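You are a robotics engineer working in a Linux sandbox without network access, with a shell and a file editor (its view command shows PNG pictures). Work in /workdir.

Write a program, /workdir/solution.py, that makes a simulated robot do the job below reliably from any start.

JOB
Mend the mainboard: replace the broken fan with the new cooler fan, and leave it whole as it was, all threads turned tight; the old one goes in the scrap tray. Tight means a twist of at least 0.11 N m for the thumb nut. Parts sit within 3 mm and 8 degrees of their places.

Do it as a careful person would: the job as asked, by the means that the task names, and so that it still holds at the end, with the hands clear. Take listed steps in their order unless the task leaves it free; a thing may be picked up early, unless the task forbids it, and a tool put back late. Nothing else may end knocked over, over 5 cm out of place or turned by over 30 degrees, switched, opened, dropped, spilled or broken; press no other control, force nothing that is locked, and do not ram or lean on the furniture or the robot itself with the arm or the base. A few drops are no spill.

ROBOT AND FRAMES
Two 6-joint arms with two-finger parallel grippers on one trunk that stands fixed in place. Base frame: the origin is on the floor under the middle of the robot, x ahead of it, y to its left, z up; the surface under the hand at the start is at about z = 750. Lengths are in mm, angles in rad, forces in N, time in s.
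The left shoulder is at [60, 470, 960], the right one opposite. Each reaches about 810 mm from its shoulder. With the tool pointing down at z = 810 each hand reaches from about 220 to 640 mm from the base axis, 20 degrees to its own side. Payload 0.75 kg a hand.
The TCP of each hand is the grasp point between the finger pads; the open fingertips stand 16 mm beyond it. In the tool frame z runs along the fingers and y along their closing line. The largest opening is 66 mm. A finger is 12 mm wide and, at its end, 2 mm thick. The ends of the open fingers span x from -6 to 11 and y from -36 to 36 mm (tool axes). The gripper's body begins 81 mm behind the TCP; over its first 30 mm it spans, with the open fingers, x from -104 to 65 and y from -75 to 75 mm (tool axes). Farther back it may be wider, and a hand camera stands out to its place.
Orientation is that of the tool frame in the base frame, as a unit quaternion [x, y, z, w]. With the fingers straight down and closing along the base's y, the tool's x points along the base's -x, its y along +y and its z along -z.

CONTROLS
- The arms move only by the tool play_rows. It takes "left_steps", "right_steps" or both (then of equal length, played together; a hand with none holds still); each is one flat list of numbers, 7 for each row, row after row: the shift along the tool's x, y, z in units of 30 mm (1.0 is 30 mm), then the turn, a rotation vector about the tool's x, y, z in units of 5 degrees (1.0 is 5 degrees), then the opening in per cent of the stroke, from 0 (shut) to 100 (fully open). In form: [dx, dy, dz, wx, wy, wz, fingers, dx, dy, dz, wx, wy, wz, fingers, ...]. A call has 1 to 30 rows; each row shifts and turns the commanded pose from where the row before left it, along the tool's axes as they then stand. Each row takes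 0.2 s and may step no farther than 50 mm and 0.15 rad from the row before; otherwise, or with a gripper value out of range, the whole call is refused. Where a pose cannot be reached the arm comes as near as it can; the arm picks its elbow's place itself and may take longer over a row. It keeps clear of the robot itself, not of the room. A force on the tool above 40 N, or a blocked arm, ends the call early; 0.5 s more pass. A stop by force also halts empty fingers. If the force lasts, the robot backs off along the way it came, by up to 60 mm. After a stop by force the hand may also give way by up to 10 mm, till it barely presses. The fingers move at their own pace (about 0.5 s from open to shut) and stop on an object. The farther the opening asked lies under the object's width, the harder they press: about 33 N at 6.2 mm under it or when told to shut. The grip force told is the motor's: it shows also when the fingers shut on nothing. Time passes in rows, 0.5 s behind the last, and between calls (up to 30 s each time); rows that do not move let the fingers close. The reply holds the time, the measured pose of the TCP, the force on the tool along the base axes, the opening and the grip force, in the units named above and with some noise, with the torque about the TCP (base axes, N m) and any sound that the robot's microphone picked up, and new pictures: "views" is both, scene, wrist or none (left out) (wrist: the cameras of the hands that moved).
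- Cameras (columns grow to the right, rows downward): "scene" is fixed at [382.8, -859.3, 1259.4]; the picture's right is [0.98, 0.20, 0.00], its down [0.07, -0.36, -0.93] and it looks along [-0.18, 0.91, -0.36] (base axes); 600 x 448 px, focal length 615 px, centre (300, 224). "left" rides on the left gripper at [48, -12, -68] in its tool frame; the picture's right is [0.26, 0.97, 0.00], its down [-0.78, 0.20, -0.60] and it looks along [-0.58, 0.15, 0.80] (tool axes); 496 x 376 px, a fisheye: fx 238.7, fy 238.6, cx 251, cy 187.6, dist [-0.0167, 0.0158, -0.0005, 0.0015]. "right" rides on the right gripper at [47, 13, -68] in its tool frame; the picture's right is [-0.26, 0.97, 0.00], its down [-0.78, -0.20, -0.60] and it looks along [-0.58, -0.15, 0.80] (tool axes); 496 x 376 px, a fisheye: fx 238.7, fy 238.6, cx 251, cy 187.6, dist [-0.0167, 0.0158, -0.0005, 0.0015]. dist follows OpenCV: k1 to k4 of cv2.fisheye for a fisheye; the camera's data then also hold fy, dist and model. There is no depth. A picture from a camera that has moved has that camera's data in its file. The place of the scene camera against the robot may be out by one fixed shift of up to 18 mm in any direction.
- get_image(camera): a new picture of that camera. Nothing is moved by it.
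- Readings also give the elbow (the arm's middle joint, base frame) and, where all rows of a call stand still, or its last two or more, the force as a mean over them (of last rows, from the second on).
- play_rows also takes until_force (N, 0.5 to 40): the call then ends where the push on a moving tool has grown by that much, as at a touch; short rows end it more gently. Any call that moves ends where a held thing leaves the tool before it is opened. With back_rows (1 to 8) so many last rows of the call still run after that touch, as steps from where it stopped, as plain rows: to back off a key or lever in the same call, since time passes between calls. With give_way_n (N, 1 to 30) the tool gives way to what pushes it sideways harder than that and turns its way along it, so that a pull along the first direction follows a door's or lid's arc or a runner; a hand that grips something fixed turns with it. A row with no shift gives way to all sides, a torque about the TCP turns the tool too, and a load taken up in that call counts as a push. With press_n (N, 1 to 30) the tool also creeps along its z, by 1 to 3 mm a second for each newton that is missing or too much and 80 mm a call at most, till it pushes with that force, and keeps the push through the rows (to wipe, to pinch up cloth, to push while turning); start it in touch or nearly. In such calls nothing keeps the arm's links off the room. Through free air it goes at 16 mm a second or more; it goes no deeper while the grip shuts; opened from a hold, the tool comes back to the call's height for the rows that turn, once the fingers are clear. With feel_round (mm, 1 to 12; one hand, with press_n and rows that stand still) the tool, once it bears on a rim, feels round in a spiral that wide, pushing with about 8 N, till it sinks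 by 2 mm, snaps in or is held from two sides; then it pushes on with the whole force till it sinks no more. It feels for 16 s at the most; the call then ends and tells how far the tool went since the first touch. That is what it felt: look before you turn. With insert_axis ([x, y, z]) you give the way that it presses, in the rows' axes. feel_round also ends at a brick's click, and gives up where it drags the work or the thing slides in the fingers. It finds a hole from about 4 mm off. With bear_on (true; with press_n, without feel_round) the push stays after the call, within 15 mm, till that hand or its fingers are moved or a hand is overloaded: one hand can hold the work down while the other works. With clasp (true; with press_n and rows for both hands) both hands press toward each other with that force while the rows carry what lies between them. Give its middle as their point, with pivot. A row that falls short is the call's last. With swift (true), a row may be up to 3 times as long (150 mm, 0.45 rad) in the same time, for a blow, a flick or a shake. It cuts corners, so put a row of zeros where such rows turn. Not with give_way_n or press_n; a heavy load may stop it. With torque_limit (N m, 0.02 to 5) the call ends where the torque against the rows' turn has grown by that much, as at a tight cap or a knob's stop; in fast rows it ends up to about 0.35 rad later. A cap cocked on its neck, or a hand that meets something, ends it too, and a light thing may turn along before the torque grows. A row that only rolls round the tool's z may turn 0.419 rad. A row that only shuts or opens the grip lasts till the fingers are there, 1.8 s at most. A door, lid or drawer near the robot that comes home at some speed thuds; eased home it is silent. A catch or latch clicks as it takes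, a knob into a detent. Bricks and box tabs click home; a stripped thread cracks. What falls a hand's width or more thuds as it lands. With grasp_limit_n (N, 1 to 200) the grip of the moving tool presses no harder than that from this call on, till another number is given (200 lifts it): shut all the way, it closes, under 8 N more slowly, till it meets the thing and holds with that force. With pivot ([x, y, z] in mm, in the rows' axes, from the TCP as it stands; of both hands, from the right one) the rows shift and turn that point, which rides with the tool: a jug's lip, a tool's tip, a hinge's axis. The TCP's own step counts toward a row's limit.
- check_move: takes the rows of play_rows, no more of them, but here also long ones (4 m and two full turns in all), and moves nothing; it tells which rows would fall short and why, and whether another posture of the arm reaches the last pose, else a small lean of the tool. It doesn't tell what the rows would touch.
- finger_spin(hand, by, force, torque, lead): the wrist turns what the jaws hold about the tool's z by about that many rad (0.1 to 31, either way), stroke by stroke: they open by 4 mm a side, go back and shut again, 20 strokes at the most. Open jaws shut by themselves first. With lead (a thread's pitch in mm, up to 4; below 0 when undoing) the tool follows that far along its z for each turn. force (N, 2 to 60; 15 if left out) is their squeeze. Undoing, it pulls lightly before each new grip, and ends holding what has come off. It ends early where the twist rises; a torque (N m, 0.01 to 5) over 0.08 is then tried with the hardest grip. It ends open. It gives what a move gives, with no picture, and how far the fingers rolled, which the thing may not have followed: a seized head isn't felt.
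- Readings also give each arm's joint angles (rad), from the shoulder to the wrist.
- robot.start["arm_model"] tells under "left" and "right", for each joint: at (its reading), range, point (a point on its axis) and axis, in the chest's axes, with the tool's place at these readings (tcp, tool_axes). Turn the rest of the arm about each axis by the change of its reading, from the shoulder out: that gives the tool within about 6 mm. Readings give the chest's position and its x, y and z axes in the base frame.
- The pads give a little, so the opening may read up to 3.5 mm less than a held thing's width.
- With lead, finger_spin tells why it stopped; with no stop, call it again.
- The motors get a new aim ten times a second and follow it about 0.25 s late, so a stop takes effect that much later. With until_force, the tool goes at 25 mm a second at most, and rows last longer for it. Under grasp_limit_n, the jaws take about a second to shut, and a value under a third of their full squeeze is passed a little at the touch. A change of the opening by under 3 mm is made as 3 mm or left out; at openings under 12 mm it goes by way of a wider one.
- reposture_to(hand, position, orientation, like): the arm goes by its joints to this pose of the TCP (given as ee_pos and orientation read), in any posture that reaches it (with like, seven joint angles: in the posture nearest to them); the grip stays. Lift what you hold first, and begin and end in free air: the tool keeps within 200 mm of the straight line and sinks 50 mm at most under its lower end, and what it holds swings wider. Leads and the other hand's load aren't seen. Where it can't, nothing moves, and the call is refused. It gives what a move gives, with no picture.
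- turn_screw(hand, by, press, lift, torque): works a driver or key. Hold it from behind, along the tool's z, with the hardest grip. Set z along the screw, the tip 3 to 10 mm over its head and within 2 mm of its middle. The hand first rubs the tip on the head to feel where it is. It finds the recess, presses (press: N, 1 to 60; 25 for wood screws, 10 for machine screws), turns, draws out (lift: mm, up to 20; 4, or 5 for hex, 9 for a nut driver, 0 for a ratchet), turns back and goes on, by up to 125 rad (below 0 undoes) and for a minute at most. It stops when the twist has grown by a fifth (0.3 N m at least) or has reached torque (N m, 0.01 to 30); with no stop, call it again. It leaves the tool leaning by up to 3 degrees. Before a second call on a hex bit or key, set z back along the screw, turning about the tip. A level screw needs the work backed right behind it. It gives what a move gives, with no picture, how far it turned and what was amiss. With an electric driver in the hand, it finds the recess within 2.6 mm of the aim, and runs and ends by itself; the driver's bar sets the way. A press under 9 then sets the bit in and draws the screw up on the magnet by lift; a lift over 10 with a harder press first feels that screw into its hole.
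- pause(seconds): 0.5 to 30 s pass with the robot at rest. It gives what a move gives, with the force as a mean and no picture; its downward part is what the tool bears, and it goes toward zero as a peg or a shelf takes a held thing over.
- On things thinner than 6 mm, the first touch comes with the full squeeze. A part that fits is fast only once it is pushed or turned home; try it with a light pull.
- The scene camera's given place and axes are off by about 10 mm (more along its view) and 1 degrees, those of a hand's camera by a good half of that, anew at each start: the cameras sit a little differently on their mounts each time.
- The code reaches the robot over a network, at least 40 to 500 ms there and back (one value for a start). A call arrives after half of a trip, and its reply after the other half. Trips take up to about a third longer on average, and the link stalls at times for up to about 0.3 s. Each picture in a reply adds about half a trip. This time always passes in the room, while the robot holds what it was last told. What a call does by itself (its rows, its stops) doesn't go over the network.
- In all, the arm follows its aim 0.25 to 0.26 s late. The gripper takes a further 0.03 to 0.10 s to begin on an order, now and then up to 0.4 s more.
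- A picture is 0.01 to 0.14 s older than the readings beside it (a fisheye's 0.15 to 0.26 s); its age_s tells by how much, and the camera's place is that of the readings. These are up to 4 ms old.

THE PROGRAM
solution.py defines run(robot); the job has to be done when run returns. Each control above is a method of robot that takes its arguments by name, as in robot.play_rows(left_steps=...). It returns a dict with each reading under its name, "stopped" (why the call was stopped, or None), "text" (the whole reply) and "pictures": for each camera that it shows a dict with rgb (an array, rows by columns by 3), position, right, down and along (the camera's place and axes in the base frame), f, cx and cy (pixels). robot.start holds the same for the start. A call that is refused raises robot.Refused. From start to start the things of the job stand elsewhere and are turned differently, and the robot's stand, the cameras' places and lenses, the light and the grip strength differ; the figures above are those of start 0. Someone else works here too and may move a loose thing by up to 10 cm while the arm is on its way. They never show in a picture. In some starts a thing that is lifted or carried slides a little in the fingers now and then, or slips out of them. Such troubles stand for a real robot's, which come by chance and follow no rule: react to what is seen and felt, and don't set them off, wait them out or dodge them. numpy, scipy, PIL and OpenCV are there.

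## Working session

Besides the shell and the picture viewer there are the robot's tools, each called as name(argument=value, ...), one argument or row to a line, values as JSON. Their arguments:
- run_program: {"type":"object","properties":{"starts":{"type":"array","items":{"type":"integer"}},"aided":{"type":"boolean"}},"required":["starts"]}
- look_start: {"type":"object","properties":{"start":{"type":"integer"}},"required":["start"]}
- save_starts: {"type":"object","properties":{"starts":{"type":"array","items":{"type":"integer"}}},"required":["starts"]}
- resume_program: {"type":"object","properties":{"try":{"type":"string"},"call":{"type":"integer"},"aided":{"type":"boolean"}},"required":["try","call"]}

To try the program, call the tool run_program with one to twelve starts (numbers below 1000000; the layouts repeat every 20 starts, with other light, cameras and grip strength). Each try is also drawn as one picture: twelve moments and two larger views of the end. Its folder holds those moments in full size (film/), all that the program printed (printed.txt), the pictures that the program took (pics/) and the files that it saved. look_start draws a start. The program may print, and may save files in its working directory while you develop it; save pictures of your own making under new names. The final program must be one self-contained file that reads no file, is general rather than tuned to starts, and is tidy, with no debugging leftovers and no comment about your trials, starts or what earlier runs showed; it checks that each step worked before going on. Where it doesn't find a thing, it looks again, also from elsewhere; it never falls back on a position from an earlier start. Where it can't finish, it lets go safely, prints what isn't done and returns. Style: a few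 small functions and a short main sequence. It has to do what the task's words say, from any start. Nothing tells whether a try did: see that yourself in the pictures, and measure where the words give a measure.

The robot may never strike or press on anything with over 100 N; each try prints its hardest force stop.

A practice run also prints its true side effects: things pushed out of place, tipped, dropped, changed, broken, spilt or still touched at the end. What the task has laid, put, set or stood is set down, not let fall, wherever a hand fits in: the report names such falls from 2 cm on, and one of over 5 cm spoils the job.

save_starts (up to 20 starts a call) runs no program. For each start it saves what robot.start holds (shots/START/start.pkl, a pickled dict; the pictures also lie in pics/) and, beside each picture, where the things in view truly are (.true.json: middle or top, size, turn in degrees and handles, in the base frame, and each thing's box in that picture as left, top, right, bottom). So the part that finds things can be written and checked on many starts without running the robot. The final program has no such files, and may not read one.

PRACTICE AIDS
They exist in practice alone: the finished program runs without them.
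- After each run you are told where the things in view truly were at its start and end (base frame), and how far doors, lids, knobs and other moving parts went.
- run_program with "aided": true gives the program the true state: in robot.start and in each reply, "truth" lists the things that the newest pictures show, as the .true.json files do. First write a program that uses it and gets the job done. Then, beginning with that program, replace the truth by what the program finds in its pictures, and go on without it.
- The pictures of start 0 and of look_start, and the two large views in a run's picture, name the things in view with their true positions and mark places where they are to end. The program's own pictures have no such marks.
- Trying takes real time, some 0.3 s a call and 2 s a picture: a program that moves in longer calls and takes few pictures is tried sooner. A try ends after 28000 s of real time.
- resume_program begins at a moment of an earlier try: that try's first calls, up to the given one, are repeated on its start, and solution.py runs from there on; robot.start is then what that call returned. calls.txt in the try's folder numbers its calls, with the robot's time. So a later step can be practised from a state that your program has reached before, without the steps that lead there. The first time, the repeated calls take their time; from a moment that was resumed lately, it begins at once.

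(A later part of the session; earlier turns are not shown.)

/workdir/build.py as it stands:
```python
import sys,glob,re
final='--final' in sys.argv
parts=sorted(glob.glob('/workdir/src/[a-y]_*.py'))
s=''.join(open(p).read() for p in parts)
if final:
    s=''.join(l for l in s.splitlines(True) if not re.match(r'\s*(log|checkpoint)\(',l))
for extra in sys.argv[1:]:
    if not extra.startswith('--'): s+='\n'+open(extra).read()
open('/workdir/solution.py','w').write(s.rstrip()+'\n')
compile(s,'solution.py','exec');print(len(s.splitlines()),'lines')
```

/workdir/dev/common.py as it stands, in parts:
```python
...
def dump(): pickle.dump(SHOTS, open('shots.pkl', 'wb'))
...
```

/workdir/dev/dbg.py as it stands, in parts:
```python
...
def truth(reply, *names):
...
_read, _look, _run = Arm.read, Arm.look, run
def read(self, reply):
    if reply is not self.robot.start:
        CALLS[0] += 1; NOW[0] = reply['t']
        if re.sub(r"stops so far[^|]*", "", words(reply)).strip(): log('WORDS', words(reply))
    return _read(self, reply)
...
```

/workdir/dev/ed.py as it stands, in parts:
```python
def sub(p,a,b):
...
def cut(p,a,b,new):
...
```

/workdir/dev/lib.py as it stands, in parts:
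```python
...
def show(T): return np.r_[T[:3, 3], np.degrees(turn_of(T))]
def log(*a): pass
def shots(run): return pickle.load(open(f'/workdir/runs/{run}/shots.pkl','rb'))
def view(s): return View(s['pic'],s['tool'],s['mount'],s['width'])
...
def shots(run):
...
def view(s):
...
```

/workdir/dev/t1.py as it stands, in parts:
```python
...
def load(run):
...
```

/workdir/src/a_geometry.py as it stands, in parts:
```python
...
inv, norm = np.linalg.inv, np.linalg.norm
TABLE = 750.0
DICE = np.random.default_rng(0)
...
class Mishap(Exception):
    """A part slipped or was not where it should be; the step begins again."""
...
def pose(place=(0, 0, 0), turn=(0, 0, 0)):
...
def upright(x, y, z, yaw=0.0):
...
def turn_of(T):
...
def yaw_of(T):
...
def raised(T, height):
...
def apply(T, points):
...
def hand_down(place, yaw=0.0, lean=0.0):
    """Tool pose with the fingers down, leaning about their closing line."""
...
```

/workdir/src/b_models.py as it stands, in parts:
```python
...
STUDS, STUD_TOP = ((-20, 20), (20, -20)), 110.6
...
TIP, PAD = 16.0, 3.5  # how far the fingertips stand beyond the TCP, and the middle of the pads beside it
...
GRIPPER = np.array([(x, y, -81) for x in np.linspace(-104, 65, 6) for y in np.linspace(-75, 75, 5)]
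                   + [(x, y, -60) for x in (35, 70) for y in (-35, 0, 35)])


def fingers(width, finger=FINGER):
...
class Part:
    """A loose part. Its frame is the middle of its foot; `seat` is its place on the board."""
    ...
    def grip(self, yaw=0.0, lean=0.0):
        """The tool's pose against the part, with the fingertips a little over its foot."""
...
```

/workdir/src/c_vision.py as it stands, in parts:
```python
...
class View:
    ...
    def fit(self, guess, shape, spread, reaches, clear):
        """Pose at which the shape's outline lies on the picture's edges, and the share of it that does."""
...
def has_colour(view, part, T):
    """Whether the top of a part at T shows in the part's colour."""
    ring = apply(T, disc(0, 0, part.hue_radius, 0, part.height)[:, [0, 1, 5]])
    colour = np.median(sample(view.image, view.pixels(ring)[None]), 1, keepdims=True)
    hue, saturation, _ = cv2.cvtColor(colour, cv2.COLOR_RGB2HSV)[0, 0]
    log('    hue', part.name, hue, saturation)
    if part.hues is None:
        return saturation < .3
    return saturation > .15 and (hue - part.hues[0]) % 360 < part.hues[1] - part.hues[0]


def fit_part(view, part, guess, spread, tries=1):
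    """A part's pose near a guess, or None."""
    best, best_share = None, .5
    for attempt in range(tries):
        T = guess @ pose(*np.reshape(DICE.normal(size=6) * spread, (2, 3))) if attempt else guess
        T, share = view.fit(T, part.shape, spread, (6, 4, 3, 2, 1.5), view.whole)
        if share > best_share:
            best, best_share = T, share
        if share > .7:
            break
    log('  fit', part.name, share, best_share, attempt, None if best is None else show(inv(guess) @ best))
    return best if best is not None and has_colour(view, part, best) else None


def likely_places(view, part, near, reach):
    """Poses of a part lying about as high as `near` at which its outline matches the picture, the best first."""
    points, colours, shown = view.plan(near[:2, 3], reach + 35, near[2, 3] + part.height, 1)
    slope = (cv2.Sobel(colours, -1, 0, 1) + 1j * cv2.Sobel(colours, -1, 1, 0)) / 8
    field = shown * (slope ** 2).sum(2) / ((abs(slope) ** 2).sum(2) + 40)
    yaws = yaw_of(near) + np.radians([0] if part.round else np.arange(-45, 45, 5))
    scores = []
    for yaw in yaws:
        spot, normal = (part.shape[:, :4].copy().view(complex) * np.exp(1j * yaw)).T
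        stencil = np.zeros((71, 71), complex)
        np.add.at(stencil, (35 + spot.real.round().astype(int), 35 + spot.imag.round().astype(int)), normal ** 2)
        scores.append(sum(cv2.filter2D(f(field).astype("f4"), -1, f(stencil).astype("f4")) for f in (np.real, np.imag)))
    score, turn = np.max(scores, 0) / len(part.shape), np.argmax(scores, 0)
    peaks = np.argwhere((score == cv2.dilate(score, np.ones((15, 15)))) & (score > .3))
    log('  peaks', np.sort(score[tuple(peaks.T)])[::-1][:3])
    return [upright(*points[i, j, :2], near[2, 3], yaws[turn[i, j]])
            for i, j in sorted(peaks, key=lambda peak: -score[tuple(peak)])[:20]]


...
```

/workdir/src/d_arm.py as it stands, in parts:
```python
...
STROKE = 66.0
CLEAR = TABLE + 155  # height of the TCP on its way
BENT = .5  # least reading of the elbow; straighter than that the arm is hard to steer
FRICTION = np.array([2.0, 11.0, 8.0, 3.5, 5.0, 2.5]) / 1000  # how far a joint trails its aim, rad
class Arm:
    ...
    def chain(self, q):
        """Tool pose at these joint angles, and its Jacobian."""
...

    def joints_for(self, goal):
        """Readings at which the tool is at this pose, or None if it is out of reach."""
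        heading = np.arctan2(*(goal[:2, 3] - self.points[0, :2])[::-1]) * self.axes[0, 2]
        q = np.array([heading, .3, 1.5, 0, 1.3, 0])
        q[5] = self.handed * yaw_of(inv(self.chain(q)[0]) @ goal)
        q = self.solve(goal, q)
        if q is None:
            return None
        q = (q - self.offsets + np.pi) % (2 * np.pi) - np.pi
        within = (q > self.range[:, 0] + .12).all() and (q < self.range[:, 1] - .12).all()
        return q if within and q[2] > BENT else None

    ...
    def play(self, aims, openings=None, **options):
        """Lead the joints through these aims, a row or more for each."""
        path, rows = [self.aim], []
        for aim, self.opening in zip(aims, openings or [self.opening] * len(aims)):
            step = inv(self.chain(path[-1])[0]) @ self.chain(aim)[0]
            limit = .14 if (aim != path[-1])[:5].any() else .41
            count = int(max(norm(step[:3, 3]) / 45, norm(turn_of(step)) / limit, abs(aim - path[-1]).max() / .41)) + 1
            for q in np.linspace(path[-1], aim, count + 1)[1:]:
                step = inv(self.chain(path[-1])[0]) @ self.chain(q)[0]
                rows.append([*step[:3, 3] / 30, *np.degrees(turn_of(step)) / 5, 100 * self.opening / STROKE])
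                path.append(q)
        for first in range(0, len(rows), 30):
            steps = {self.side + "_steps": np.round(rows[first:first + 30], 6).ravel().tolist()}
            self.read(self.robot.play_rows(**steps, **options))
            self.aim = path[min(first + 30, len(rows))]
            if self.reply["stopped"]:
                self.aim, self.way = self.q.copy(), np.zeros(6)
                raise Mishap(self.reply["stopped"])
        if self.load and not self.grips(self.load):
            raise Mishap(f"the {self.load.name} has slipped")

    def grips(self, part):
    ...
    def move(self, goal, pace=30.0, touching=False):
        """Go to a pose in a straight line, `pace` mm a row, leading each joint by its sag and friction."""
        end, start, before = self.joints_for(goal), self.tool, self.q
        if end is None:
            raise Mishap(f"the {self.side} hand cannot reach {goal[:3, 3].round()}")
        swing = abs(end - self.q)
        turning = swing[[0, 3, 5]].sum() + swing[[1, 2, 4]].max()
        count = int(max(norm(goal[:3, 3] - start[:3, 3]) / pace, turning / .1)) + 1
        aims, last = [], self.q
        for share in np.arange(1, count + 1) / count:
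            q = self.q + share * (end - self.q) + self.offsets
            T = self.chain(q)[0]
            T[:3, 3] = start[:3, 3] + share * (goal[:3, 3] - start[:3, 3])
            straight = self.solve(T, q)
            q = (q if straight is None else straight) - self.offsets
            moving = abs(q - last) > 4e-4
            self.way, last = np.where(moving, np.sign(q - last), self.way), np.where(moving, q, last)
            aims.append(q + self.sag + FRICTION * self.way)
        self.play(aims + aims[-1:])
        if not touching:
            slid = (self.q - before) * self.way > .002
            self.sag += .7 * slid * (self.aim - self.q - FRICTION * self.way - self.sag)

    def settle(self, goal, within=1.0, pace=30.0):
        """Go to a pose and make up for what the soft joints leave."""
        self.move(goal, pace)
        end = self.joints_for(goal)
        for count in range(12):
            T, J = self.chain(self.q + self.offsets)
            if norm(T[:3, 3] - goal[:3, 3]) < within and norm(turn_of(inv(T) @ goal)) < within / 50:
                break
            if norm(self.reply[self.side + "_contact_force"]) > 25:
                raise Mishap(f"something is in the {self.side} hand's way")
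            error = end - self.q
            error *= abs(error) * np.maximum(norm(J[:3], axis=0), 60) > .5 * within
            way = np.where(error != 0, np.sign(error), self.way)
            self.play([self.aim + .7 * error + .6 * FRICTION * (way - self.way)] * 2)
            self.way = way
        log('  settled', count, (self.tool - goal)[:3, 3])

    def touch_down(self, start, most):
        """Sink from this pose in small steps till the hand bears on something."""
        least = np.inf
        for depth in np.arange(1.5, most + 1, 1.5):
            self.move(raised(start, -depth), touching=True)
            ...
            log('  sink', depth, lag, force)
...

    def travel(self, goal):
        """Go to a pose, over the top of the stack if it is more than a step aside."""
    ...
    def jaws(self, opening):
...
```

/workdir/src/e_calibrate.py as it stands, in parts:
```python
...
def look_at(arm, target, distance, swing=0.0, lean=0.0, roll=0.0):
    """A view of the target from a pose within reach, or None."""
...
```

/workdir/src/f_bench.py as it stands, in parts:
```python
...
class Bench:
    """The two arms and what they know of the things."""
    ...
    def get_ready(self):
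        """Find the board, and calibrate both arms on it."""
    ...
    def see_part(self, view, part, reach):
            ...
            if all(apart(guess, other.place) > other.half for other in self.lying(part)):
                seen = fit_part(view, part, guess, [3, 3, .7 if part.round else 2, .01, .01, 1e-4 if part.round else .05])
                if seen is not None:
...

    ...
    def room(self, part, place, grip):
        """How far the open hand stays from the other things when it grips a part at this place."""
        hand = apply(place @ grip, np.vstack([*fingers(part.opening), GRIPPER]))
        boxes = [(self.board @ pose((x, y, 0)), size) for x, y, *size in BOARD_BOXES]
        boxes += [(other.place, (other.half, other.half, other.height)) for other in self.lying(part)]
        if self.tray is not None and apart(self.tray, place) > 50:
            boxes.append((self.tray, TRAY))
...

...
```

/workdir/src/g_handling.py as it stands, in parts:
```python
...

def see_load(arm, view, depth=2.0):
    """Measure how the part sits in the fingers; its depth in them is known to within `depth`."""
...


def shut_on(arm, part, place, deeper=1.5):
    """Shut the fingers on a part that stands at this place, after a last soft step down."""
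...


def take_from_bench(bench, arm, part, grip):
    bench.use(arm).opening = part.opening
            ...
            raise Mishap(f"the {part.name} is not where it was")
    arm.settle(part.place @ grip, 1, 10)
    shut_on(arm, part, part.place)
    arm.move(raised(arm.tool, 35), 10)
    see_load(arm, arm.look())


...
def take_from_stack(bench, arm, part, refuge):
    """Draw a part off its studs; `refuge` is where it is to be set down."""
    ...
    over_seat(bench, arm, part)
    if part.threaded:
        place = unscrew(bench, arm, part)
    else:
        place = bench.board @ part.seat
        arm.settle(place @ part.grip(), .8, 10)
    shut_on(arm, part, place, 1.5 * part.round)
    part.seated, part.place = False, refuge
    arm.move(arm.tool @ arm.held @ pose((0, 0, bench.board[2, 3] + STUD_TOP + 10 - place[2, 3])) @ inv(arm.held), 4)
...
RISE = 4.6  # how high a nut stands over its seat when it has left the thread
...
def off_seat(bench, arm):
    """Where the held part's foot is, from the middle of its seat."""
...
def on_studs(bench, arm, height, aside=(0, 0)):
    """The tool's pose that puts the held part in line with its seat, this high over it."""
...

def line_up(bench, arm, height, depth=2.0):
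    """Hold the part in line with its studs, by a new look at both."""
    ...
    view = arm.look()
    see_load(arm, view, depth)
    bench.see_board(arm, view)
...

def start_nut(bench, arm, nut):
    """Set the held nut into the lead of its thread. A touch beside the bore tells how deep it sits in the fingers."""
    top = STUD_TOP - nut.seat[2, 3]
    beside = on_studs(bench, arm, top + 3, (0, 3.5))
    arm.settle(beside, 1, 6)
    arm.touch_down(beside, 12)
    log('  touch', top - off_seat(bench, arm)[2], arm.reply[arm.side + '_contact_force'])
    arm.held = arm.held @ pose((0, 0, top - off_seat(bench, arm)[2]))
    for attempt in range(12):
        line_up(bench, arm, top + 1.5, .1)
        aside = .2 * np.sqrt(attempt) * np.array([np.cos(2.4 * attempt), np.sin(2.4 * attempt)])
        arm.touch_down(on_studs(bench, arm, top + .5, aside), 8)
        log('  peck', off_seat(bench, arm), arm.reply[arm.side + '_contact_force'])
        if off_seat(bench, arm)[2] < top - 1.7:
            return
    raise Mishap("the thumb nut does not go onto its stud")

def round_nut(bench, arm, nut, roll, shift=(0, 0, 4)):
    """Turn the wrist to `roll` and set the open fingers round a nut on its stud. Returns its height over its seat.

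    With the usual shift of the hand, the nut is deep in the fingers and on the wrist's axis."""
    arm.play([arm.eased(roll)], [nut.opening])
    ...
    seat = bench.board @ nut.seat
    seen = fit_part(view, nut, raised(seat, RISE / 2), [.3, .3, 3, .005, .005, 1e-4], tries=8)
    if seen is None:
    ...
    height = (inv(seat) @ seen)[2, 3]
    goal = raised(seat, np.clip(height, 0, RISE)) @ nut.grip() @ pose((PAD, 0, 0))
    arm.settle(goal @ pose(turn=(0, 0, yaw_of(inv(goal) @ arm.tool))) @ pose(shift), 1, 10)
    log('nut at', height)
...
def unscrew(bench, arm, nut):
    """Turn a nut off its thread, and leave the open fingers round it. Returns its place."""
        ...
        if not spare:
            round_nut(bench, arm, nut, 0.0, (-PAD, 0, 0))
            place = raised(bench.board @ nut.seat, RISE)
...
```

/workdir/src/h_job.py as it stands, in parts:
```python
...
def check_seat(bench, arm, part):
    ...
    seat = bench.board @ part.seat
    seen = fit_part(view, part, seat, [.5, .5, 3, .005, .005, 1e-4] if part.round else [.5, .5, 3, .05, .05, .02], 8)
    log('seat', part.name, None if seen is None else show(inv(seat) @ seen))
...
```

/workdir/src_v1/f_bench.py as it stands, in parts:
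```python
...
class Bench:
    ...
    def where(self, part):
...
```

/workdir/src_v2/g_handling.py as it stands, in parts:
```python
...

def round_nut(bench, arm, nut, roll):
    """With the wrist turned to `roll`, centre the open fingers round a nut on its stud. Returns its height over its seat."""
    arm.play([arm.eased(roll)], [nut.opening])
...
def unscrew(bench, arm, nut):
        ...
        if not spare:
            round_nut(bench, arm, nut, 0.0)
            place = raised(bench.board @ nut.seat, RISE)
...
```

```bash
cd /workdir; cp -r src src_v3; cat > dev/e30.py <<'EOF'
exec(open('/workdir/dev/ed.py').read())
cut('c_vision.py','def fit_part(','def likely_places','''def fit_part(view, part, guesses, spread, tries=1):
    """The pose near one of the guesses at which a part fits the picture best, or None."""
    best, best_share = None, .5
    for attempt in range(tries):
        for guess in guesses:
            T = guess @ pose(*np.reshape(DICE.normal(size=6) * spread, (2, 3))) if attempt else guess
            T, share = view.fit(T, part.shape, spread, (6, 4, 3, 2, 1.5), view.whole)
            if share > best_share and has_colour(view, part, T):
                best, best_share = T, share
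        if best_share > .7:
            break
    log('  fit', part.name, best_share, attempt, None if best is None else show(inv(guesses[0]) @ best))
    return best


''')
sub('c_vision.py',"    log('    hue', part.name, hue, saturation)\n","")
cut('g_handling.py','def see_load(','def shut_on','''def see_load(arm, view):
    """Measure how the part sits in the fingers, where it may have slid down."""
    part = arm.load
    spread = [2, 2, 2, .01, .08, 1e-4] if part.round else [3, 3, 2, .02, .1, .03]
    guesses = [raised(view.tool @ arm.held, -slide) for slide in (0, 3, 6)]
    seen = fit_part(view, part, guesses, spread, tries=15)
    if seen is None:
        raise Mishap(f"the {part.name} does not sit well in the fingers")
    arm.held = inv(view.tool) @ seen


''')
sub('f_bench.py','fit_part(view, part, guess, [3','fit_part(view, part, [guess], [3')
sub('g_handling.py','fit_part(view, nut, raised(seat, RISE / 2),','fit_part(view, nut, [raised(seat, RISE / 2)],')
sub('h_job.py','fit_part(view, part, seat,','fit_part(view, part, [seat],')
EOF
python3 dev/e30.py; cat > dev/u11.py <<'EOF'
exec(open('/workdir/dev/lib.py').read())
import collections
from multiprocessing import Pool
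R=collections.defaultdict(list)
P={'thumb nut':Part("thumb nut", 9, 12, (0,0,103.6), (-25, 16)),'spacer':Part("spacer", 6.5, 10, (0,0,93.6), (30, 75), 4.6),'grille':Part("grille", 25, 8, (0, 0, 85.6)),'dust filter':Part("dust filter", 25, 9, (0, 0, 76.6))}
class A: pass
def job(run):
    out=[]
    for s in shots(run):
        if s['load'] in P and s['tag'] in('over_seat<put_on','set_down<shift'):
            v=view(s);res=[];t=time.time()
            for dz,p in((0,0),(6,0),(5,.12)):
                a=A();a.load=P[s['load']];a.held=s['held']@pose((0,0,dz),(0,p,0))
                try: see_load(a,v);res.append(a.held)
                except Mishap: res.append(None)
            if res[0] is not None:
                out.append((s['load'],[*show(inv(s['held'])@res[0])[:3],*[99 if r is None else norm((r-res[0])[:3,3]) for r in res[1:]],time.time()-t]))
            else: print('fail',run,s['call'],s['load'])
    return out
with Pool(6) as p:
  for out in p.map(job,sorted(os.path.basename(d) for d in glob.glob('/workdir/runs/023*'))):
    for k,x in out: R[k].append(x)
for k,x in R.items():
    x=np.array(x);print(k,len(x),x[:,:3].mean(0),x[:,:3].std(0),np.percentile(x[:,3:5],[25,50,75,90,97]),x[:,5].mean())
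EOF
nproc; time python3 dev/u11.py
```

```text
2
thumb nut 45 [-0.04 -0.01  0.07] [0.21 0.07 0.33] [0.05 0.1  0.17 0.28 0.39] 0.167992009056939
spacer 45 [-0.01  0.03  0.05] [0.22 0.1  0.49] [0.11 0.21 0.41 0.65 0.86] 1.170675637986925
grille 23 [-0.   -0.01 -0.24] [0.06 0.03 1.2 ] [0.01 0.02 0.03 0.04 0.06] 0.2821470136227815
dust filter 24 [ 0.02 -0.01 -0.04] [0.09 0.03 0.09] [0.01 0.01 0.02 0.02 0.02] 0.23762692014376322
real	0m15.316s
user	0m28.097s
sys	0m0.482s
```

```bash
cd /workdir; cat dev/u4.py; python3 dev/u4.py 023 2>&1 | tail -40; python3 dev/u4.py 022 | tail; python3 dev/u4.py 021 | tail -20; cat runs/021_start8/printed.txt
```

```text
exec(open('/workdir/dev/lib.py').read())
nm={'grille':'fan grille','spacer':'brass spacer'}
for run in sorted(os.path.basename(d) for a in sys.argv[1:] for d in glob.glob(f'/workdir/runs/{a}*')):
    prev=None;out=[];n=0
    for s in shots(run):
        if not s['load']: prev=None;continue
        ts=tr(s,nm.get(s['load'],s['load']))
        if not ts: continue
        t=min(ts,key=lambda t:norm(np.array(t['centre'])-s['tool'][:3,3]))
        rel=np.array(t['centre'])-s['tool'][:3,3]
        if prev is not None and prev[0]==s['load']:
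            n+=1
            if abs(rel[2]-prev[1][2])>2.4 or abs(t.get('tilt',0)-prev[2])>3: out.append(f"{s['call']} {s['tag']} {s['load']} dz {rel[2]-prev[1][2]:.1f} tilt {prev[2]}>{t.get('tilt',0)}")
        prev=(s['load'],rel,t.get('tilt',0))
    print(run,n,out)
print(t)
023_start18 30 ['383 set_down<shift broken fan dz -5.9 tilt 0>0']
023_start19 12 []
023_start20 37 ['431 set_down<scrap broken fan dz -5.1 tilt 1>0', '658 over_seat<put_on grille dz -6.4 tilt 0>1', '663 line_up<slide_on grille dz -0.1 tilt 1>5']
023_start22 29 []
023_start23 30 []
023_start24 27 []
023_start26 33 []
023_start27 26 []
023_start28 25 ['295 set_down<shift grille dz 2.4 tilt 0>0', '420 scrap<persist broken fan dz -5.3 tilt 1>3']
023_start29 28 ['351 set_down<shift air duct dz -4.8 tilt 1>1']
023_start30 29 []
023_start31 27 []
{'name': 'thumb nut', 'centre': [351.0, -137.0, 869.0], 'size': [18.0, 18.0, 12.0], 'yaw': -128.0, 'tilt': 1, 'foot_top_z': [863.0, 875.0]}
022_start15 26 []
022_start17 26 []
022_start7 28 []
022_start8 28 ['348 set_down<shift air duct dz -4.8 tilt 1>1', '614 over_seat<put_on grille dz -6.2 tilt 1>1']
{'name': 'thumb nut', 'centre': [334.0, -284.0, 870.0], 'size': [18.0, 18.0, 12.0], 'yaw': -156.0, 'tilt': 1, 'foot_top_z': [864.0, 876.0]}
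021_start15 0 []
021_start17 1 []
021_start18 0 []
021_start19 0 []
021_start7 0 []
021_start8 16 ['390 set_down<shift broken fan dz -2.9 tilt 1>1', '553 over_seat<put_on air duct dz -2.5 tilt 1>0']
{'name': 'dust filter', 'centre': [333.0, -254.0, 869.0], 'size': [50.0, 50.0, 9.0], 'yaw': -107.0, 'tilt': 0, 'foot_top_z': [864.0, 874.0]}
Trying again: stopped in row 9 (right hand): the held thing left the tool; the commanded pose is now the measured one.
Trying again: the broken fan is not where it was.
Trying again: the cooler fan is not where it was.
Stopped: there is no way to move the grille to a free place. Not done: put_on grille, put_on spacer, put_on spacer, put_on thumb nut, put_on thumb nut
```

```bash
cd /workdir; grep -c "left the tool" runs/*/log.txt | grep -v ":0"; grep -n -B12 -A25 "left the tool" runs/021_start8/log.txt | cut -c1-220 | head -120; grep -n "=====\|MISHAP\|TROUBLE" runs/021_start8/log.txt
```

```text
runs/017_start0/log.txt:4
runs/020_start11/log.txt:2
runs/020_start17/log.txt:6
runs/021_start15/log.txt:4
runs/021_start17/log.txt:16
runs/021_start18/log.txt:10
runs/021_start7/log.txt:4
runs/021_start8/log.txt:2
292- 645 seen spacer [ 251.6  -387.3   748.22    0.      0.    -17.79]
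293- 645 ===== lay_aside grille call 286
294- 653 look look_at<free_places 289
295- 653 shift grille right [ 258.64 -482.39  750.25    0.      0.    -18.43] [  3.5   0.   18.5   0.  180.    0. ]
296- 660 look over_seat<take_from_stack 291
297- 660   board 0.94 0 [ 0.98 -1.8  -0.43 -0.28 -0.09 -0.04]
298- 665   settled 2 [-0.41 -0.06 -0.16]
299- 667 shut grille 48.7 33.7 call 295
300- 672 look take_from_stack<shift 297
301- 672   fit grille 0.82 0.82 0 [-0.56 -0.28 -0.77  0.09 -0.1  -0.02]
302- 672     hue grille 203.06 0.17
303- 672   board 0.96 0 [-0.73  0.76  0.1   0.16 -0.01 -0.01]
304: 677 WORDS heard: thud | stopped in row 9 (right hand): the held thing left the tool; the commanded pose is now the measured one
305: 677 MISHAP stopped in row 9 (right hand): the held thing left the tool; the commanded pose is now the measured one call 299
306- 678 dropped grille [ 311.57 -359.58  905.11   28.65  176.78    0.39]
307- 685 look find_board<recover 303
308- 685   board 0.9 0 [ 1.28 -0.47 -0.09  0.4  -0.15  0.78]
309- 685 ===== lay_aside grille call 303
310- 692 look look_at<views_round 305
311- 692   peaks [0.32 0.3  0.3 ]
312- 692   fit grille 0.46 0.5 0 None
313- 692   fit grille 0.37 0.5 0 None
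314- 692   fit grille 0.49 0.5 0 None
315- 697 look look_at<views_round 307
316- 697   peaks [0.31 0.31 0.3 ]
317- 697   fit grille 0.52 0.52 0 [-0.04  0.32  1.11 -0.05 -0.02 -1.5 ]
318- 697     hue grille 206.73 0.14
319- 697 seen grille [ 327.61 -326.26  751.03    0.      0.    -15.23]
320- 697 ===== lay_aside dust filter call 307
321- 702 look look_at<free_places 309
322- 702 shift dust filter right [ 260.04 -482.68  749.92    0.      0.    -18.66] [  3.5   0.   18.5   0.  180.    0. ]
323- 709 look over_seat<take_from_stack 311
324- 709   board 0.9 0 [-1.43 -1.23  0.04  0.12 -0.01  0.18]
325- 716   settled 3 [ 0.56 -0.14 -0.25]
326- 718 shut dust filter 48.7 33.1 call 316
327- 723 look take_from_stack<shift 318
328- 723   fit dust filter 0.92 0.92 0 [-0.65 -0.31 -0.31 -0.16  0.03 -0.15]
329- 723     hue dust filter 197.71 0.12
330- 723   board 0.89 0 [-0.59 -0.46 -0.05 -0.07  0.01  0.04]
57: 143 ===== lay_aside thumb nut call 40
145: 339 ===== lay_aside thumb nut call 133
233: 529 ===== lay_aside spacer call 223
264: 585 ===== lay_aside spacer call 254
293: 645 ===== lay_aside grille call 286
305: 677 MISHAP stopped in row 9 (right hand): the held thing left the tool; the commanded pose is now the measured one call 299
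309: 685 ===== lay_aside grille call 303
320: 697 ===== lay_aside dust filter call 307
350: 755 ===== lay_aside air duct call 336
381: 815 ===== scrap broken fan call 367
415: 916 MISHAP the broken fan is not where it was call 411
418: 937 ===== scrap broken fan call 417
453:1001 ===== put_on cooler fan call 452
461:1019 MISHAP the cooler fan is not where it was call 458
464:1032 ===== put_on cooler fan call 462
544:1154 ===== put_on air duct call 540
593:1237 ===== put_on dust filter call 590
636:1300 ===== put_on grille call 626
637:1300 TROUBLE there is no way to move the grille to a free place
```

```bash
cd /workdir; for r in 017_start0 020_start11 020_start17 021_start15 021_start17 021_start18 021_start7; do echo "== $r"; grep -B4 "WORDS.*left the tool" runs/$r/log.txt | cut -c1-150 | head -11; done
```

```text
== 017_start0
== 020_start11
1368 WORDS stops so far: 1, the hardest at 40 N
1368   twist -1.89 0.02 0.01 15.8
1369 WORDS stops so far: 1, the hardest at 40 N
1369   twist -1.77 -0.03 0.02 14.8
1371 WORDS stops so far: 1, the hardest at 40 N | stopped in row 4 (right hand): the held thing left the tool; the commanded pose is now the measured 
== 020_start17
1286   twist -1.8 0.24 0.23 16.1
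1287   twist -1.67 0.07 0.11 15.6
1288   twist -1.55 0.04 0.09 14.6
1290   twist -1.05 0.05 0.14 8.7
1291 WORDS stopped in row 4 (right hand): the held thing left the tool; the commanded pose is now the measured one
--
1332 WORDS stops so far: 1, the hardest at 40 N
1332   twist -1.75 0.06 0.16 13.9
1333 WORDS stops so far: 1, the hardest at 40 N
1333   twist -1.25 0.05 0.17 6.8
1335 WORDS stops so far: 1, the hardest at 40 N | stopped in row 4 (right hand): the held thing left the tool; the commanded pose is now the measured 
== 021_start15
 228   fit thumb nut 0.79 0.79 0 [ 0.35  0.23  1.05  0.02  0.03 -0.  ]
 228     hue thumb nut 2.98 0.78
 231   settled 1 [ 0.49  0.57 -0.1 ]
 231 nut at 3.35
 234 WORDS stopped in row 8 (right hand): the held thing left the tool; the commanded pose is now the measured one
--
 290   fit thumb nut 0.75 0.75 0 [ 0.43  0.23  1.9  -0.05  0.11 -0.  ]
 290     hue thumb nut 2.86 0.78
 300   settled 7 [0.35 0.49 0.54]
 300 nut at 4.2
 304 WORDS stopped in row 15 (right hand): the held thing left the tool; the commanded pose is now the measured one
== 021_start17
 144   fit thumb nut 0.88 0.88 0 [ 0.26  0.18 -1.37 -0.04  0.04 -0.  ]
 144     hue thumb nut 3.09 0.8
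 148   settled 2 [ 0.56  0.23 -0.51]
 148 nut at 0.93
 150 WORDS stopped in row 8 (right hand): the held thing left the tool; the commanded pose is now the measured one
--
 200   fit thumb nut 0.88 0.88 0 [ 0.32  0.2  -0.43 -0.    0.05 -0.  ]
 200     hue thumb nut 3.21 0.82
 203   settled 1 [0.54 0.34 0.15]
 203 nut at 1.87
 207 WORDS stopped in row 16 (right hand): the held thing left the tool; the commanded pose is now the measured one
== 021_start18
 143   fit thumb nut 0.91 0.91 0 [ 0.33  0.24 -1.56 -0.03  0.08 -0.  ]
 143     hue thumb nut 2.6 0.79
 147   settled 2 [ 0.89  0.25 -0.04]
 147 nut at 0.74
 150 WORDS stopped in row 9 (right hand): the held thing left the tool; the commanded pose is now the measured one
--
 228   fit thumb nut 0.83 0.83 0 [ 0.09  0.13  0.45  0.01 -0.03 -0.  ]
 228     hue thumb nut 2.28 0.77
 230   settled 0 [ 0.76  0.09 -0.01]
 230 nut at 2.75
 232 WORDS stopped in row 8 (right hand): the held thing left the tool; the commanded pose is now the measured one
== 021_start7
 152   fit thumb nut 0.84 0.84 0 [ 0.25  0.25 -1.23  0.01  0.07 -0.  ]
 152     hue thumb nut 4.42 0.81
 154   settled 1 [ 0.78 -0.52 -0.19]
 154 nut at 1.07
 158 WORDS stopped in row 14 (right hand): the held thing left the tool; the commanded pose is now the measured one
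--
 211   fit thumb nut 0.91 0.91 0 [ 0.31  0.25  0.12 -0.07  0.08 -0.  ]
 211     hue thumb nut 4.1 0.79
 212   settled 0 [-0.3   0.1  -0.04]
 212 nut at 2.42
 217 WORDS stopped in row 16 (right hand): the held thing left the tool; the commanded pose is now the measured one
```

```bash
cd /workdir; cat > dev/u12.py <<'EOF'
exec(open('/workdir/dev/lib.py').read())
import collections
R=collections.defaultdict(list)
for run in sorted(os.path.basename(d) for a in sys.argv[1:] for d in glob.glob(f'/workdir/runs/{a}*')):
    prev=None
    for s in shots(run):
        if s['load'] and prev and prev['tag'].startswith(('take_from_stack','take_from_bench')) and prev['load']:
            R[s['load'],prev['tag'].split('<')[0]].append(s['held'][2,3]-16)
        prev=s
for k,x in sorted(R.items()): print(k,len(x),np.round(np.mean(x),2),np.round(np.std(x),2),np.round([min(x),max(x)],1))
EOF
python3 dev/u12.py 022 023
```

```text
('air duct', 'take_from_bench') 15 1.75 1.24 [0.4 4.2]
('air duct', 'take_from_stack') 16 3.07 0.77 [2.  4.1]
('broken fan', 'take_from_bench') 16 1.88 1.2 [0.6 4.2]
('broken fan', 'take_from_stack') 16 3.01 0.75 [1.9 4.6]
('cooler fan', 'take_from_bench') 28 2.4 1.37 [0.8 5.4]
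('dust filter', 'take_from_bench') 16 1.52 0.77 [0.4 2.9]
('dust filter', 'take_from_stack') 16 2.31 0.43 [1.5 3.3]
('grille', 'take_from_bench') 15 1.27 0.43 [0.7 1.9]
('grille', 'take_from_stack') 16 2.99 0.64 [1.6 4.7]
('spacer', 'take_from_bench') 30 1.24 0.89 [-0.2  3. ]
('spacer', 'take_from_stack') 32 1.28 1.06 [-0.1  3.7]
('thumb nut', 'take_from_bench') 29 0.98 1.24 [-1.2  3.7]
('thumb nut', 'take_from_stack') 32 0.09 2.05 [-3.6  3.5]
```

```bash
cd /workdir; cat > dev/e31.py <<'EOF'
exec(open('/workdir/dev/ed.py').read())
# body keep-out
sub('b_models.py',"""                   + [(x, y, -60) for x in (35, 70) for y in (-35, 0, 35)])""","""                   + [(x, y, -60) for x in (35, 70) for y in (-35, 0, 35)]
                   + [(-165, y, z) for y in (-25, 25) for z in (-100, -130)])
TRUNK = 160.0  # the hands stay farther ahead than this""")
sub('d_arm.py',"""            if self.reply["stopped"]:
                self.aim, self.way = self.q.copy(), np.zeros(6)
                raise Mishap(self.reply["stopped"])
""","""            stopped = self.reply["stopped"]
            if stopped or "out of reach" in self.reply["text"]:
                self.aim, self.way = self.q + (0 if stopped else self.sag), np.zeros(6)
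                raise Mishap(stopped or f"the {self.side} arm fell short")
""")
sub('d_arm.py',"""            self.sag += .7 * slid * (self.aim - self.q - FRICTION * self.way - self.sag)
""","""            self.sag = np.clip(self.sag + .7 * slid * (self.aim - self.q - FRICTION * self.way - self.sag), -.06, .06)
""")
cut('d_arm.py','    def settle(','    def touch_down','''    def nudge(self, goal, within):
        """Make up for most of what the soft joints have left to a pose."""
        if norm(self.reply[self.side + "_contact_force"]) > 25:
            raise Mishap(f"something is in the {self.side} hand's way")
        error = self.joints_at(goal) - self.q
        error *= abs(error) * np.maximum(norm(self.chain(self.q + self.offsets)[1][:3], axis=0), 60) > .5 * within
        way = np.where(error != 0, np.sign(error), self.way)
        self.play([self.aim + .7 * error + .6 * FRICTION * (way - self.way)] * 2)
        self.way = way

    def settle(self, goal, within=1.0, pace=30.0):
        """Go to a pose, to within so many mm."""
        self.move(goal, pace)
        for count in range(12):
            error = inv(self.tool) @ goal
            if norm(error[:3, 3]) < within and norm(turn_of(error)) < within / 50:
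                break
            self.nudge(goal, within)
        log('  settled', count, (self.tool - goal)[:3, 3])

''')
sub('d_arm.py',"""        end, start, before = self.joints_for(goal), self.tool, self.q
        if end is None:
            raise Mishap(f"the {self.side} hand cannot reach {goal[:3, 3].round()}")
""","""        end, start, before = self.joints_at(goal), self.tool, self.q
""")
sub('d_arm.py',"""    def read(self, reply):""","""    def joints_at(self, goal):
        q = self.joints_for(goal, spare=0.0)
        if q is None:
            raise Mishap(f"the {self.side} hand cannot reach {goal[:3, 3].round()}")
        return q

    def read(self, reply):""")
sub('d_arm.py','''    def joints_for(self, goal):
        """Readings at which the tool is at this pose, or None if it is out of reach."""''','''    def joints_for(self, goal, spare=.07):
        """Readings at which the tool is at this pose with some travel to spare in each joint, or None."""''')
sub('d_arm.py','''        within = (q > self.range[:, 0] + .12).all() and (q < self.range[:, 1] - .12).all()
        return q if within and q[2] > BENT else None''','''        return q if min(*(q - self.range[:, 0]), *(self.range[:, 1] - q), q[2] - BENT) > .05 + spare else None''')
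sub('d_arm.py','BENT = .5 ','BENT = .38 ')
# grips
cut('g_handling.py','def shut_on(','def take_from_bench','''def shut_on(arm, part, place, grip):
    """Set the fingers round a part that stands at this place, as deep as they go, and shut them."""
    arm.settle(place @ grip, .8, 10)
    arm.nudge(raised(place @ grip, -1.6), .8)
    held = inv(arm.tool) @ place
    arm.jaws(0)
    log('shut', part.name, arm.width, arm.reply[arm.side + '_grip_force'], held[:3, 3], arm.reply[arm.side + '_contact_force'], 'call', CALLS[0])
    if not arm.grips(part):
        raise Mishap(f"the fingers missed the {part.name}")
    arm.load, arm.held = part, pose((0, -held[1, 3], 0)) @ held


''')
sub('g_handling.py',"""    arm.settle(part.place @ grip, 1, 10)
    shut_on(arm, part, part.place)
""","""    shut_on(arm, part, part.place, grip)
""")
sub('g_handling.py',"""    if part.threaded:
        place = unscrew(bench, arm, part)
    else:
        place = bench.board @ part.seat
        arm.settle(place @ part.grip(), .8, 10)
    shut_on(arm, part, place, 1.5 * part.round)
""","""    place = unscrew(bench, arm, part) if part.threaded else bench.board @ part.seat
    shut_on(arm, part, place, part.grip())
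""")
sub('g_handling.py','def line_up(bench, arm, height, depth=2.0):','def line_up(bench, arm, height):')
sub('g_handling.py','see_load(arm, view, depth)','see_load(arm, view)')
cut('g_handling.py','def start_nut(','def round_nut','''def start_nut(bench, arm, nut):
    """Set the held nut down here and there on the tip of its stud till it sinks into the lead of the thread."""
    top = STUD_TOP - nut.seat[2, 3]
    for attempt in range(12):
        line_up(bench, arm, top + 2.5)
        aside = .2 * np.sqrt(attempt) * np.array([np.cos(2.4 * attempt), np.sin(2.4 * attempt)])
        arm.touch_down(on_studs(bench, arm, top + 1.5, aside), 9)
        *error, height = off_seat(bench, arm)
        log('  peck', off_seat(bench, arm), arm.reply[arm.side + '_contact_force'])
        if height < top - 1 and norm(error) < 1.8:
            return
    raise Mishap("the thumb nut does not go onto its stud")


''')
sub('g_handling.py','''def round_nut(bench, arm, nut, roll, shift=(0, 0, 4)):
    """Turn the wrist to `roll` and set the open fingers round a nut on its stud. Returns its height over its seat.

    With the usual shift of the hand, the nut is deep in the fingers and on the wrist's axis."""''','''def round_nut(bench, arm, nut, roll):
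    """Turn the wrist to `roll` and set its axis on a nut, the open fingers deep round it. Returns the nut's height."""''')
sub('g_handling.py',"""nut.grip() @ pose((PAD, 0, 0))
    arm.settle(goal @ pose(turn=(0, 0, yaw_of(inv(goal) @ arm.tool))) @ pose(shift), 1, 10)""","""nut.grip() @ pose((PAD, 0, 4))
    arm.settle(goal @ pose(turn=(0, 0, yaw_of(inv(goal) @ arm.tool))), 1, 10)""")
sub('g_handling.py',"round_nut(bench, arm, nut, 0.0, (-PAD, 0, 0))","round_nut(bench, arm, nut, 0.0)")
sub('f_bench.py',"""        hand = apply(place @ grip, np.vstack([*fingers(part.opening), GRIPPER]))
""","""        hand = apply(place @ grip, np.vstack([*fingers(part.opening), GRIPPER]))
        if hand[:, 0].min() < TRUNK or apply(place @ grip, GRIPPER)[:, 2].min() < TABLE + 15:
            return -1
""")
EOF
python3 dev/e31.py; python3 build.py dev/dbg.py; python3 - <<'EOF'
import pickle,numpy as np
s=pickle.load(open('/workdir/shots/0/start.pkl','rb'))
print(np.array(s['arm_model']['right']['range']))
EOF
python3 dev/fin.py 023 | head -30; grep -h "^ *[0-9]* shift" runs/02[23]*/log.txt | awk '{print}' | sed 's/[][]/ /g' | awk '{n=NF; print $(n-11), $(n-10), $(n-2),$(n-1),$n}' | sort -n | head -8
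```

```text
1175 lines
[[-3.05433  3.05433]
 [-1.81514  1.22173]
 [ 0.       0.     ]
 [ 0.03491  3.10669]
 [-3.05433  3.05433]
 [-1.8326   2.19911]
 [-3.05433  3.05433]]
023_start18 over_seat<check_seat [('cooler ', 0, 0, 55, 0, 0), ('air duc', 1, 0, 70, 0, 0), ('dust fi', 0, 0, 81, 0, 0), ('fan gri', 0, 0, 90, 0, 0), ('brass s', -19, 20, 99, 0, 0), ('brass s', 20, -20, 99, -10, 0), ('thumb n', -19, 20, 110, -149, 0), ('thumb n', 20, -20, 110, -133, 0)]
023_start19 set_down<recover [('cooler ', 51, 133, 58, -1, 1), ('air duc', 74, -151, 7, 0, 0), ('dust fi', 34, -242, 4, -1, 0), ('fan gri', -71, -220, 4, 0, 0), ('brass s', 28, -187, 5, 2, 0), ('brass s', -12, -198, 5, 9, 0), ('thumb n', -48, -163, 6, -98, 0), ('thumb n', -8, -157, 6, -91, 0)]
023_start20 look_at<views_round [('cooler ', 0, -1, 55, 0, 0), ('air duc', 1, 0, 70, 0, 0), ('dust fi', 1, 0, 81, 0, 0), ('fan gri', 1, 0, 90, 0, 0), ('brass s', -20, 20, 99, 9, 0), ('brass s', 20, -21, 99, 1, 0), ('thumb n', -20, 20, 110, -107, 0), ('thumb n', 20, -20, 114, -31, 0)]
023_start22 over_seat<check_seat [('cooler ', 0, 1, 55, 0, 0), ('air duc', 0, 0, 70, 0, 0), ('dust fi', 1, 1, 81, 0, 0), ('fan gri', 0, 0, 90, 0, 0), ('brass s', -20, 20, 99, 0, 0), ('brass s', 20, -20, 99, 0, 0), ('thumb n', -20, 20, 110, -139, 0), ('thumb n', 20, -20, 110, 179, 0)]
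023_start23 over_seat<check_seat [('cooler ', 0, 0, 55, 0, 0), ('air duc', 0, 0, 70, 0, 0), ('dust fi', 0, 0, 81, 0, 0), ('fan gri', 0, 0, 90, 0, 0), ('brass s', -21, 20, 99, -1, 0), ('brass s', 20, -19, 99, -1, 0), ('thumb n', -20, 20, 110, -103, 0), ('thumb n', 20, -19, 110, -92, 0)]
023_start24 over_seat<check_seat [('cooler ', -1, 0, 55, 0, 0), ('air duc', -1, 0, 70, 0, 0), ('dust fi', 0, 0, 81, 0, 0), ('fan gri', 0, 0, 90, 1, 0), ('brass s', -20, 21, 99, 0, 0), ('brass s', 19, -20, 99, 1, 0), ('thumb n', -20, 20, 110, -112, 0), ('thumb n', 20, -20, 110, -118, 0)]
023_start26 over_seat<check_seat [('cooler ', 0, 0, 55, 0, 0), ('air duc', 0, 0, 70, 0, 0), ('dust fi', 0, 0, 81, 0, 0), ('fan gri', 0, 0, 90, 0, 0), ('brass s', -20, 19, 99, -1, 0), ('brass s', 20, -20, 99, 0, 0), ('thumb n', -20, 20, 110, -137, 0), ('thumb n', 20, -20, 110, -77, 0)]
023_start27 over_seat<check_seat [('cooler ', 0, -1, 55, 0, 0), ('air duc', 0, -1, 70, 0, 0), ('dust fi', 0, -1, 81, 0, 0), ('fan gri', 0, -1, 90, 0, 0), ('brass s', -20, 20, 99, 0, 0), ('brass s', 20, -21, 99, 0, 0), ('thumb n', -21, 20, 110, -118, 0), ('thumb n', 20, -21, 110, -95, 0)]
023_start28 round_nut<tighten [('cooler ', 0, 0, 55, 0, 0), ('air duc', 1, 0, 70, 0, 0), ('dust fi', 1, 0, 81, 0, 0), ('fan gri', 1, 0, 90, 0, 0), ('brass s', -21, 20, 99, -2, 0), ('brass s', 19, -19, 99, 1, 0), ('thumb n', -317, -50, -695, 70, 90), ('thumb n', 42, -220, 6, -90, 0)]
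023_start29 over_seat<check_seat [('cooler ', -1, -1, 55, 0, 0), ('air duc', 0, 0, 70, 0, 0), ('dust fi', 0, 0, 81, 0, 0), ('fan gri', 0, 0, 90, 0, 0), ('brass s', -20, 19, 99, 0, 0), ('brass s', 19, -21, 99, 2, 0), ('thumb n', -20, 20, 110, -83, 0), ('thumb n', 19, -20, 110, -104, 0)]
023_start30 over_seat<check_seat [('cooler ', 0, 1, 55, 0, 0), ('air duc', -1, 0, 70, 0, 0), ('dust fi', 0, 0, 81, 0, 0), ('fan gri', 0, 0, 90, 0, 0), ('brass s', -20, 20, 99, 0, 0), ('brass s', 20, -20, 99, 0, 0), ('thumb n', -20, 20, 110, -135, 0), ('thumb n', 20, -20, 110, -120, 0)]
023_start31 over_seat<check_seat [('cooler ', 0, 1, 55, 0, 0), ('air duc', -1, 1, 70, 0, 0), ('dust fi', -1, 0, 81, 0, 0), ('fan gri', 0, 0, 90, 0, 0), ('brass s', -20, 20, 99, 14, 0), ('brass s', 20, -20, 99, 14, 0), ('thumb n', -20, 20, 110, -94, 0), ('thumb n', 20, -19, 110, -106, 0)]
241.96 -270.52 0. 180. 0.
243. -376.86 0. 180. 0.
243.79 -448.47 0. 180. 0.
245.11 -375.79 0. 180. 0.
246.07 -383.49 0. 180. 0.
247.19 -326.03 0. 180. 0.
247.84 -277.57 0. 180. 0.
251.16 -521.35 0. 180. 0.
```

```bash
cd /workdir; cat > dev/exp_drop.py <<'EOF'
def probe(robot, arm):
    for y in (0, -150, -300, -470, -600):
        for yaw, lean in ((0, 0), (0, .4), (0, -.4), (1.57, 0), (2.8, 0), (2.8, .4), (2.8, -.4)):
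            res = []
            for x in range(320, 120, -20):
                path = [arm.chain(arm.aim)[0], hand_down((380, -400, 950), yaw / 2), hand_down((380, y, 900), yaw, lean), hand_down((x, y, 900), yaw, lean), hand_down((x, y, 770), yaw, lean)]
                rows = []
                for A, B in zip(path, path[1:]):
                    step = inv(A) @ B
                    rows += [*step[:3, 3] / 30, *np.degrees(turn_of(step)) / 5, 100]
                try: r = robot.check_move(right_steps=[float(v) for v in rows])
                except robot.Refused as e: r = dict(text=str(e))
                if 'body' in r['text'] or 'short' in r['text']:
                    break
            log('probe', y, yaw, lean, x, r['text'][:250])
def run(robot):
    bench = Bench(robot)
    rng = np.random.default_rng(int(abs(bench.left.q).sum() * 1e4))
    try:
        if os.path.exists('/workdir/dev/probe'): probe(robot, bench.right); return
        bench.get_ready()
        arm = bench.right
        for part in bench.covers[::-1] + [bench.old_fan]:
            take_from_stack(bench, arm, part, None)
            where = rng.uniform([-70, -130], [50, -40]) if rng.random() < .8 else rng.uniform(-25, 25, 2)
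            goal = upright(*apply(bench.board, (*where, 0))[:2], CLEAR, yaw_of(bench.board)) @ hand_down((0, 0, 0))
            arm.travel(goal)
            arm.load = None
            d = rng.normal(size=2) * .3
            try: arm.play([arm.aim + [d[0] * .05 * k, d[1] * .05 * k, 0, 0, 0, 0] for k in range(1, 4)], [arm.width + 5] * 3)
            except Mishap: pass
            arm.jaws(STROKE)
            for k, (dist, swing, lean) in enumerate(((200, 0, 0), (170, .7, .3))):
                v = look_at(arm, np.r_[goal[:2, 3], TABLE + 20], dist, swing, lean)
                if v is not None:
                    SHOTS[-1].update(fallen=part.name, index=[bench.old_fan, *bench.covers].index(part), board=bench.board, near=goal)
                    log('DROP', part.name, where, truth(arm.reply, part.name.split()[-1]))
    finally: pickle.dump(SHOTS, open('shots.pkl', 'wb'))
EOF
touch dev/probe; python3 build.py dev/dbg.py dev/exp_drop.py
```

```text
1214 lines
```

run_program(
  starts=[19],
  aided=true,
)

```text
start 19: the program ran to its end; ended at 42 s after 159 calls; force stops 0; side effects: none; picture: runs/024_start19/film.png
truly, at the start (base frame, mm): mainboard middle [388.0, -135.0, 805.0], turned -86.0 degrees; cooler fan middle [432.0, 14.0, 757.0], turned -85.0 degrees; air duct middle [388.0, -135.0, 820.0], turned -86.0 degrees; dust filter middle [388.0, -135.0, 831.0], turned -86.0 degrees; fan grille middle [388.0, -135.0, 840.0], turned -86.0 degrees; brass spacer middle [366.0, -117.0, 849.0], turned -86.0 degrees; brass spacer middle [409.0, -153.0, 849.0], turned -86.0 degrees; thumb nut middle [366.0, -117.0, 860.0], turned -86.0 degrees; thumb nut middle [409.0, -153.0, 860.0], turned -86.0 degrees; broken fan middle [388.0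, -135.0, 805.0], turned -86.0 degrees; scrap top [390.0, 135.0, 754.0], turned -92.0 degrees; scrap tray middle [390.0, 135.0, 765.0], turned -92.0 degrees; patch lead middle [602.0, 9.0, 753.0]
truly, at the end (base frame, mm): mainboard middle [388.0, -135.0, 805.0], turned -86.0 degrees; cooler fan middle [432.0, 14.0, 757.0], turned -85.0 degrees; air duct middle [388.0, -135.0, 820.0], turned -86.0 degrees; dust filter middle [388.0, -135.0, 831.0], turned -86.0 degrees; fan grille middle [388.0, -135.0, 840.0], turned -86.0 degrees; brass spacer middle [366.0, -117.0, 849.0], turned -86.0 degrees; brass spacer middle [409.0, -153.0, 849.0], turned -86.0 degrees; thumb nut middle [366.0, -117.0, 860.0], turned -86.0 degrees; thumb nut middle [409.0, -153.0, 860.0], turned -86.0 degrees; broken fan middle [388.0, -135.0, 805.0], turned -86.0 degrees; scrap top [390.0, 135.0, 754.0], turned -92.0 degrees; scrap tray middle [390.0, 135.0, 765.0], turned -92.0 degrees; patch lead middle [602.0, 9.0, 753.0]
```

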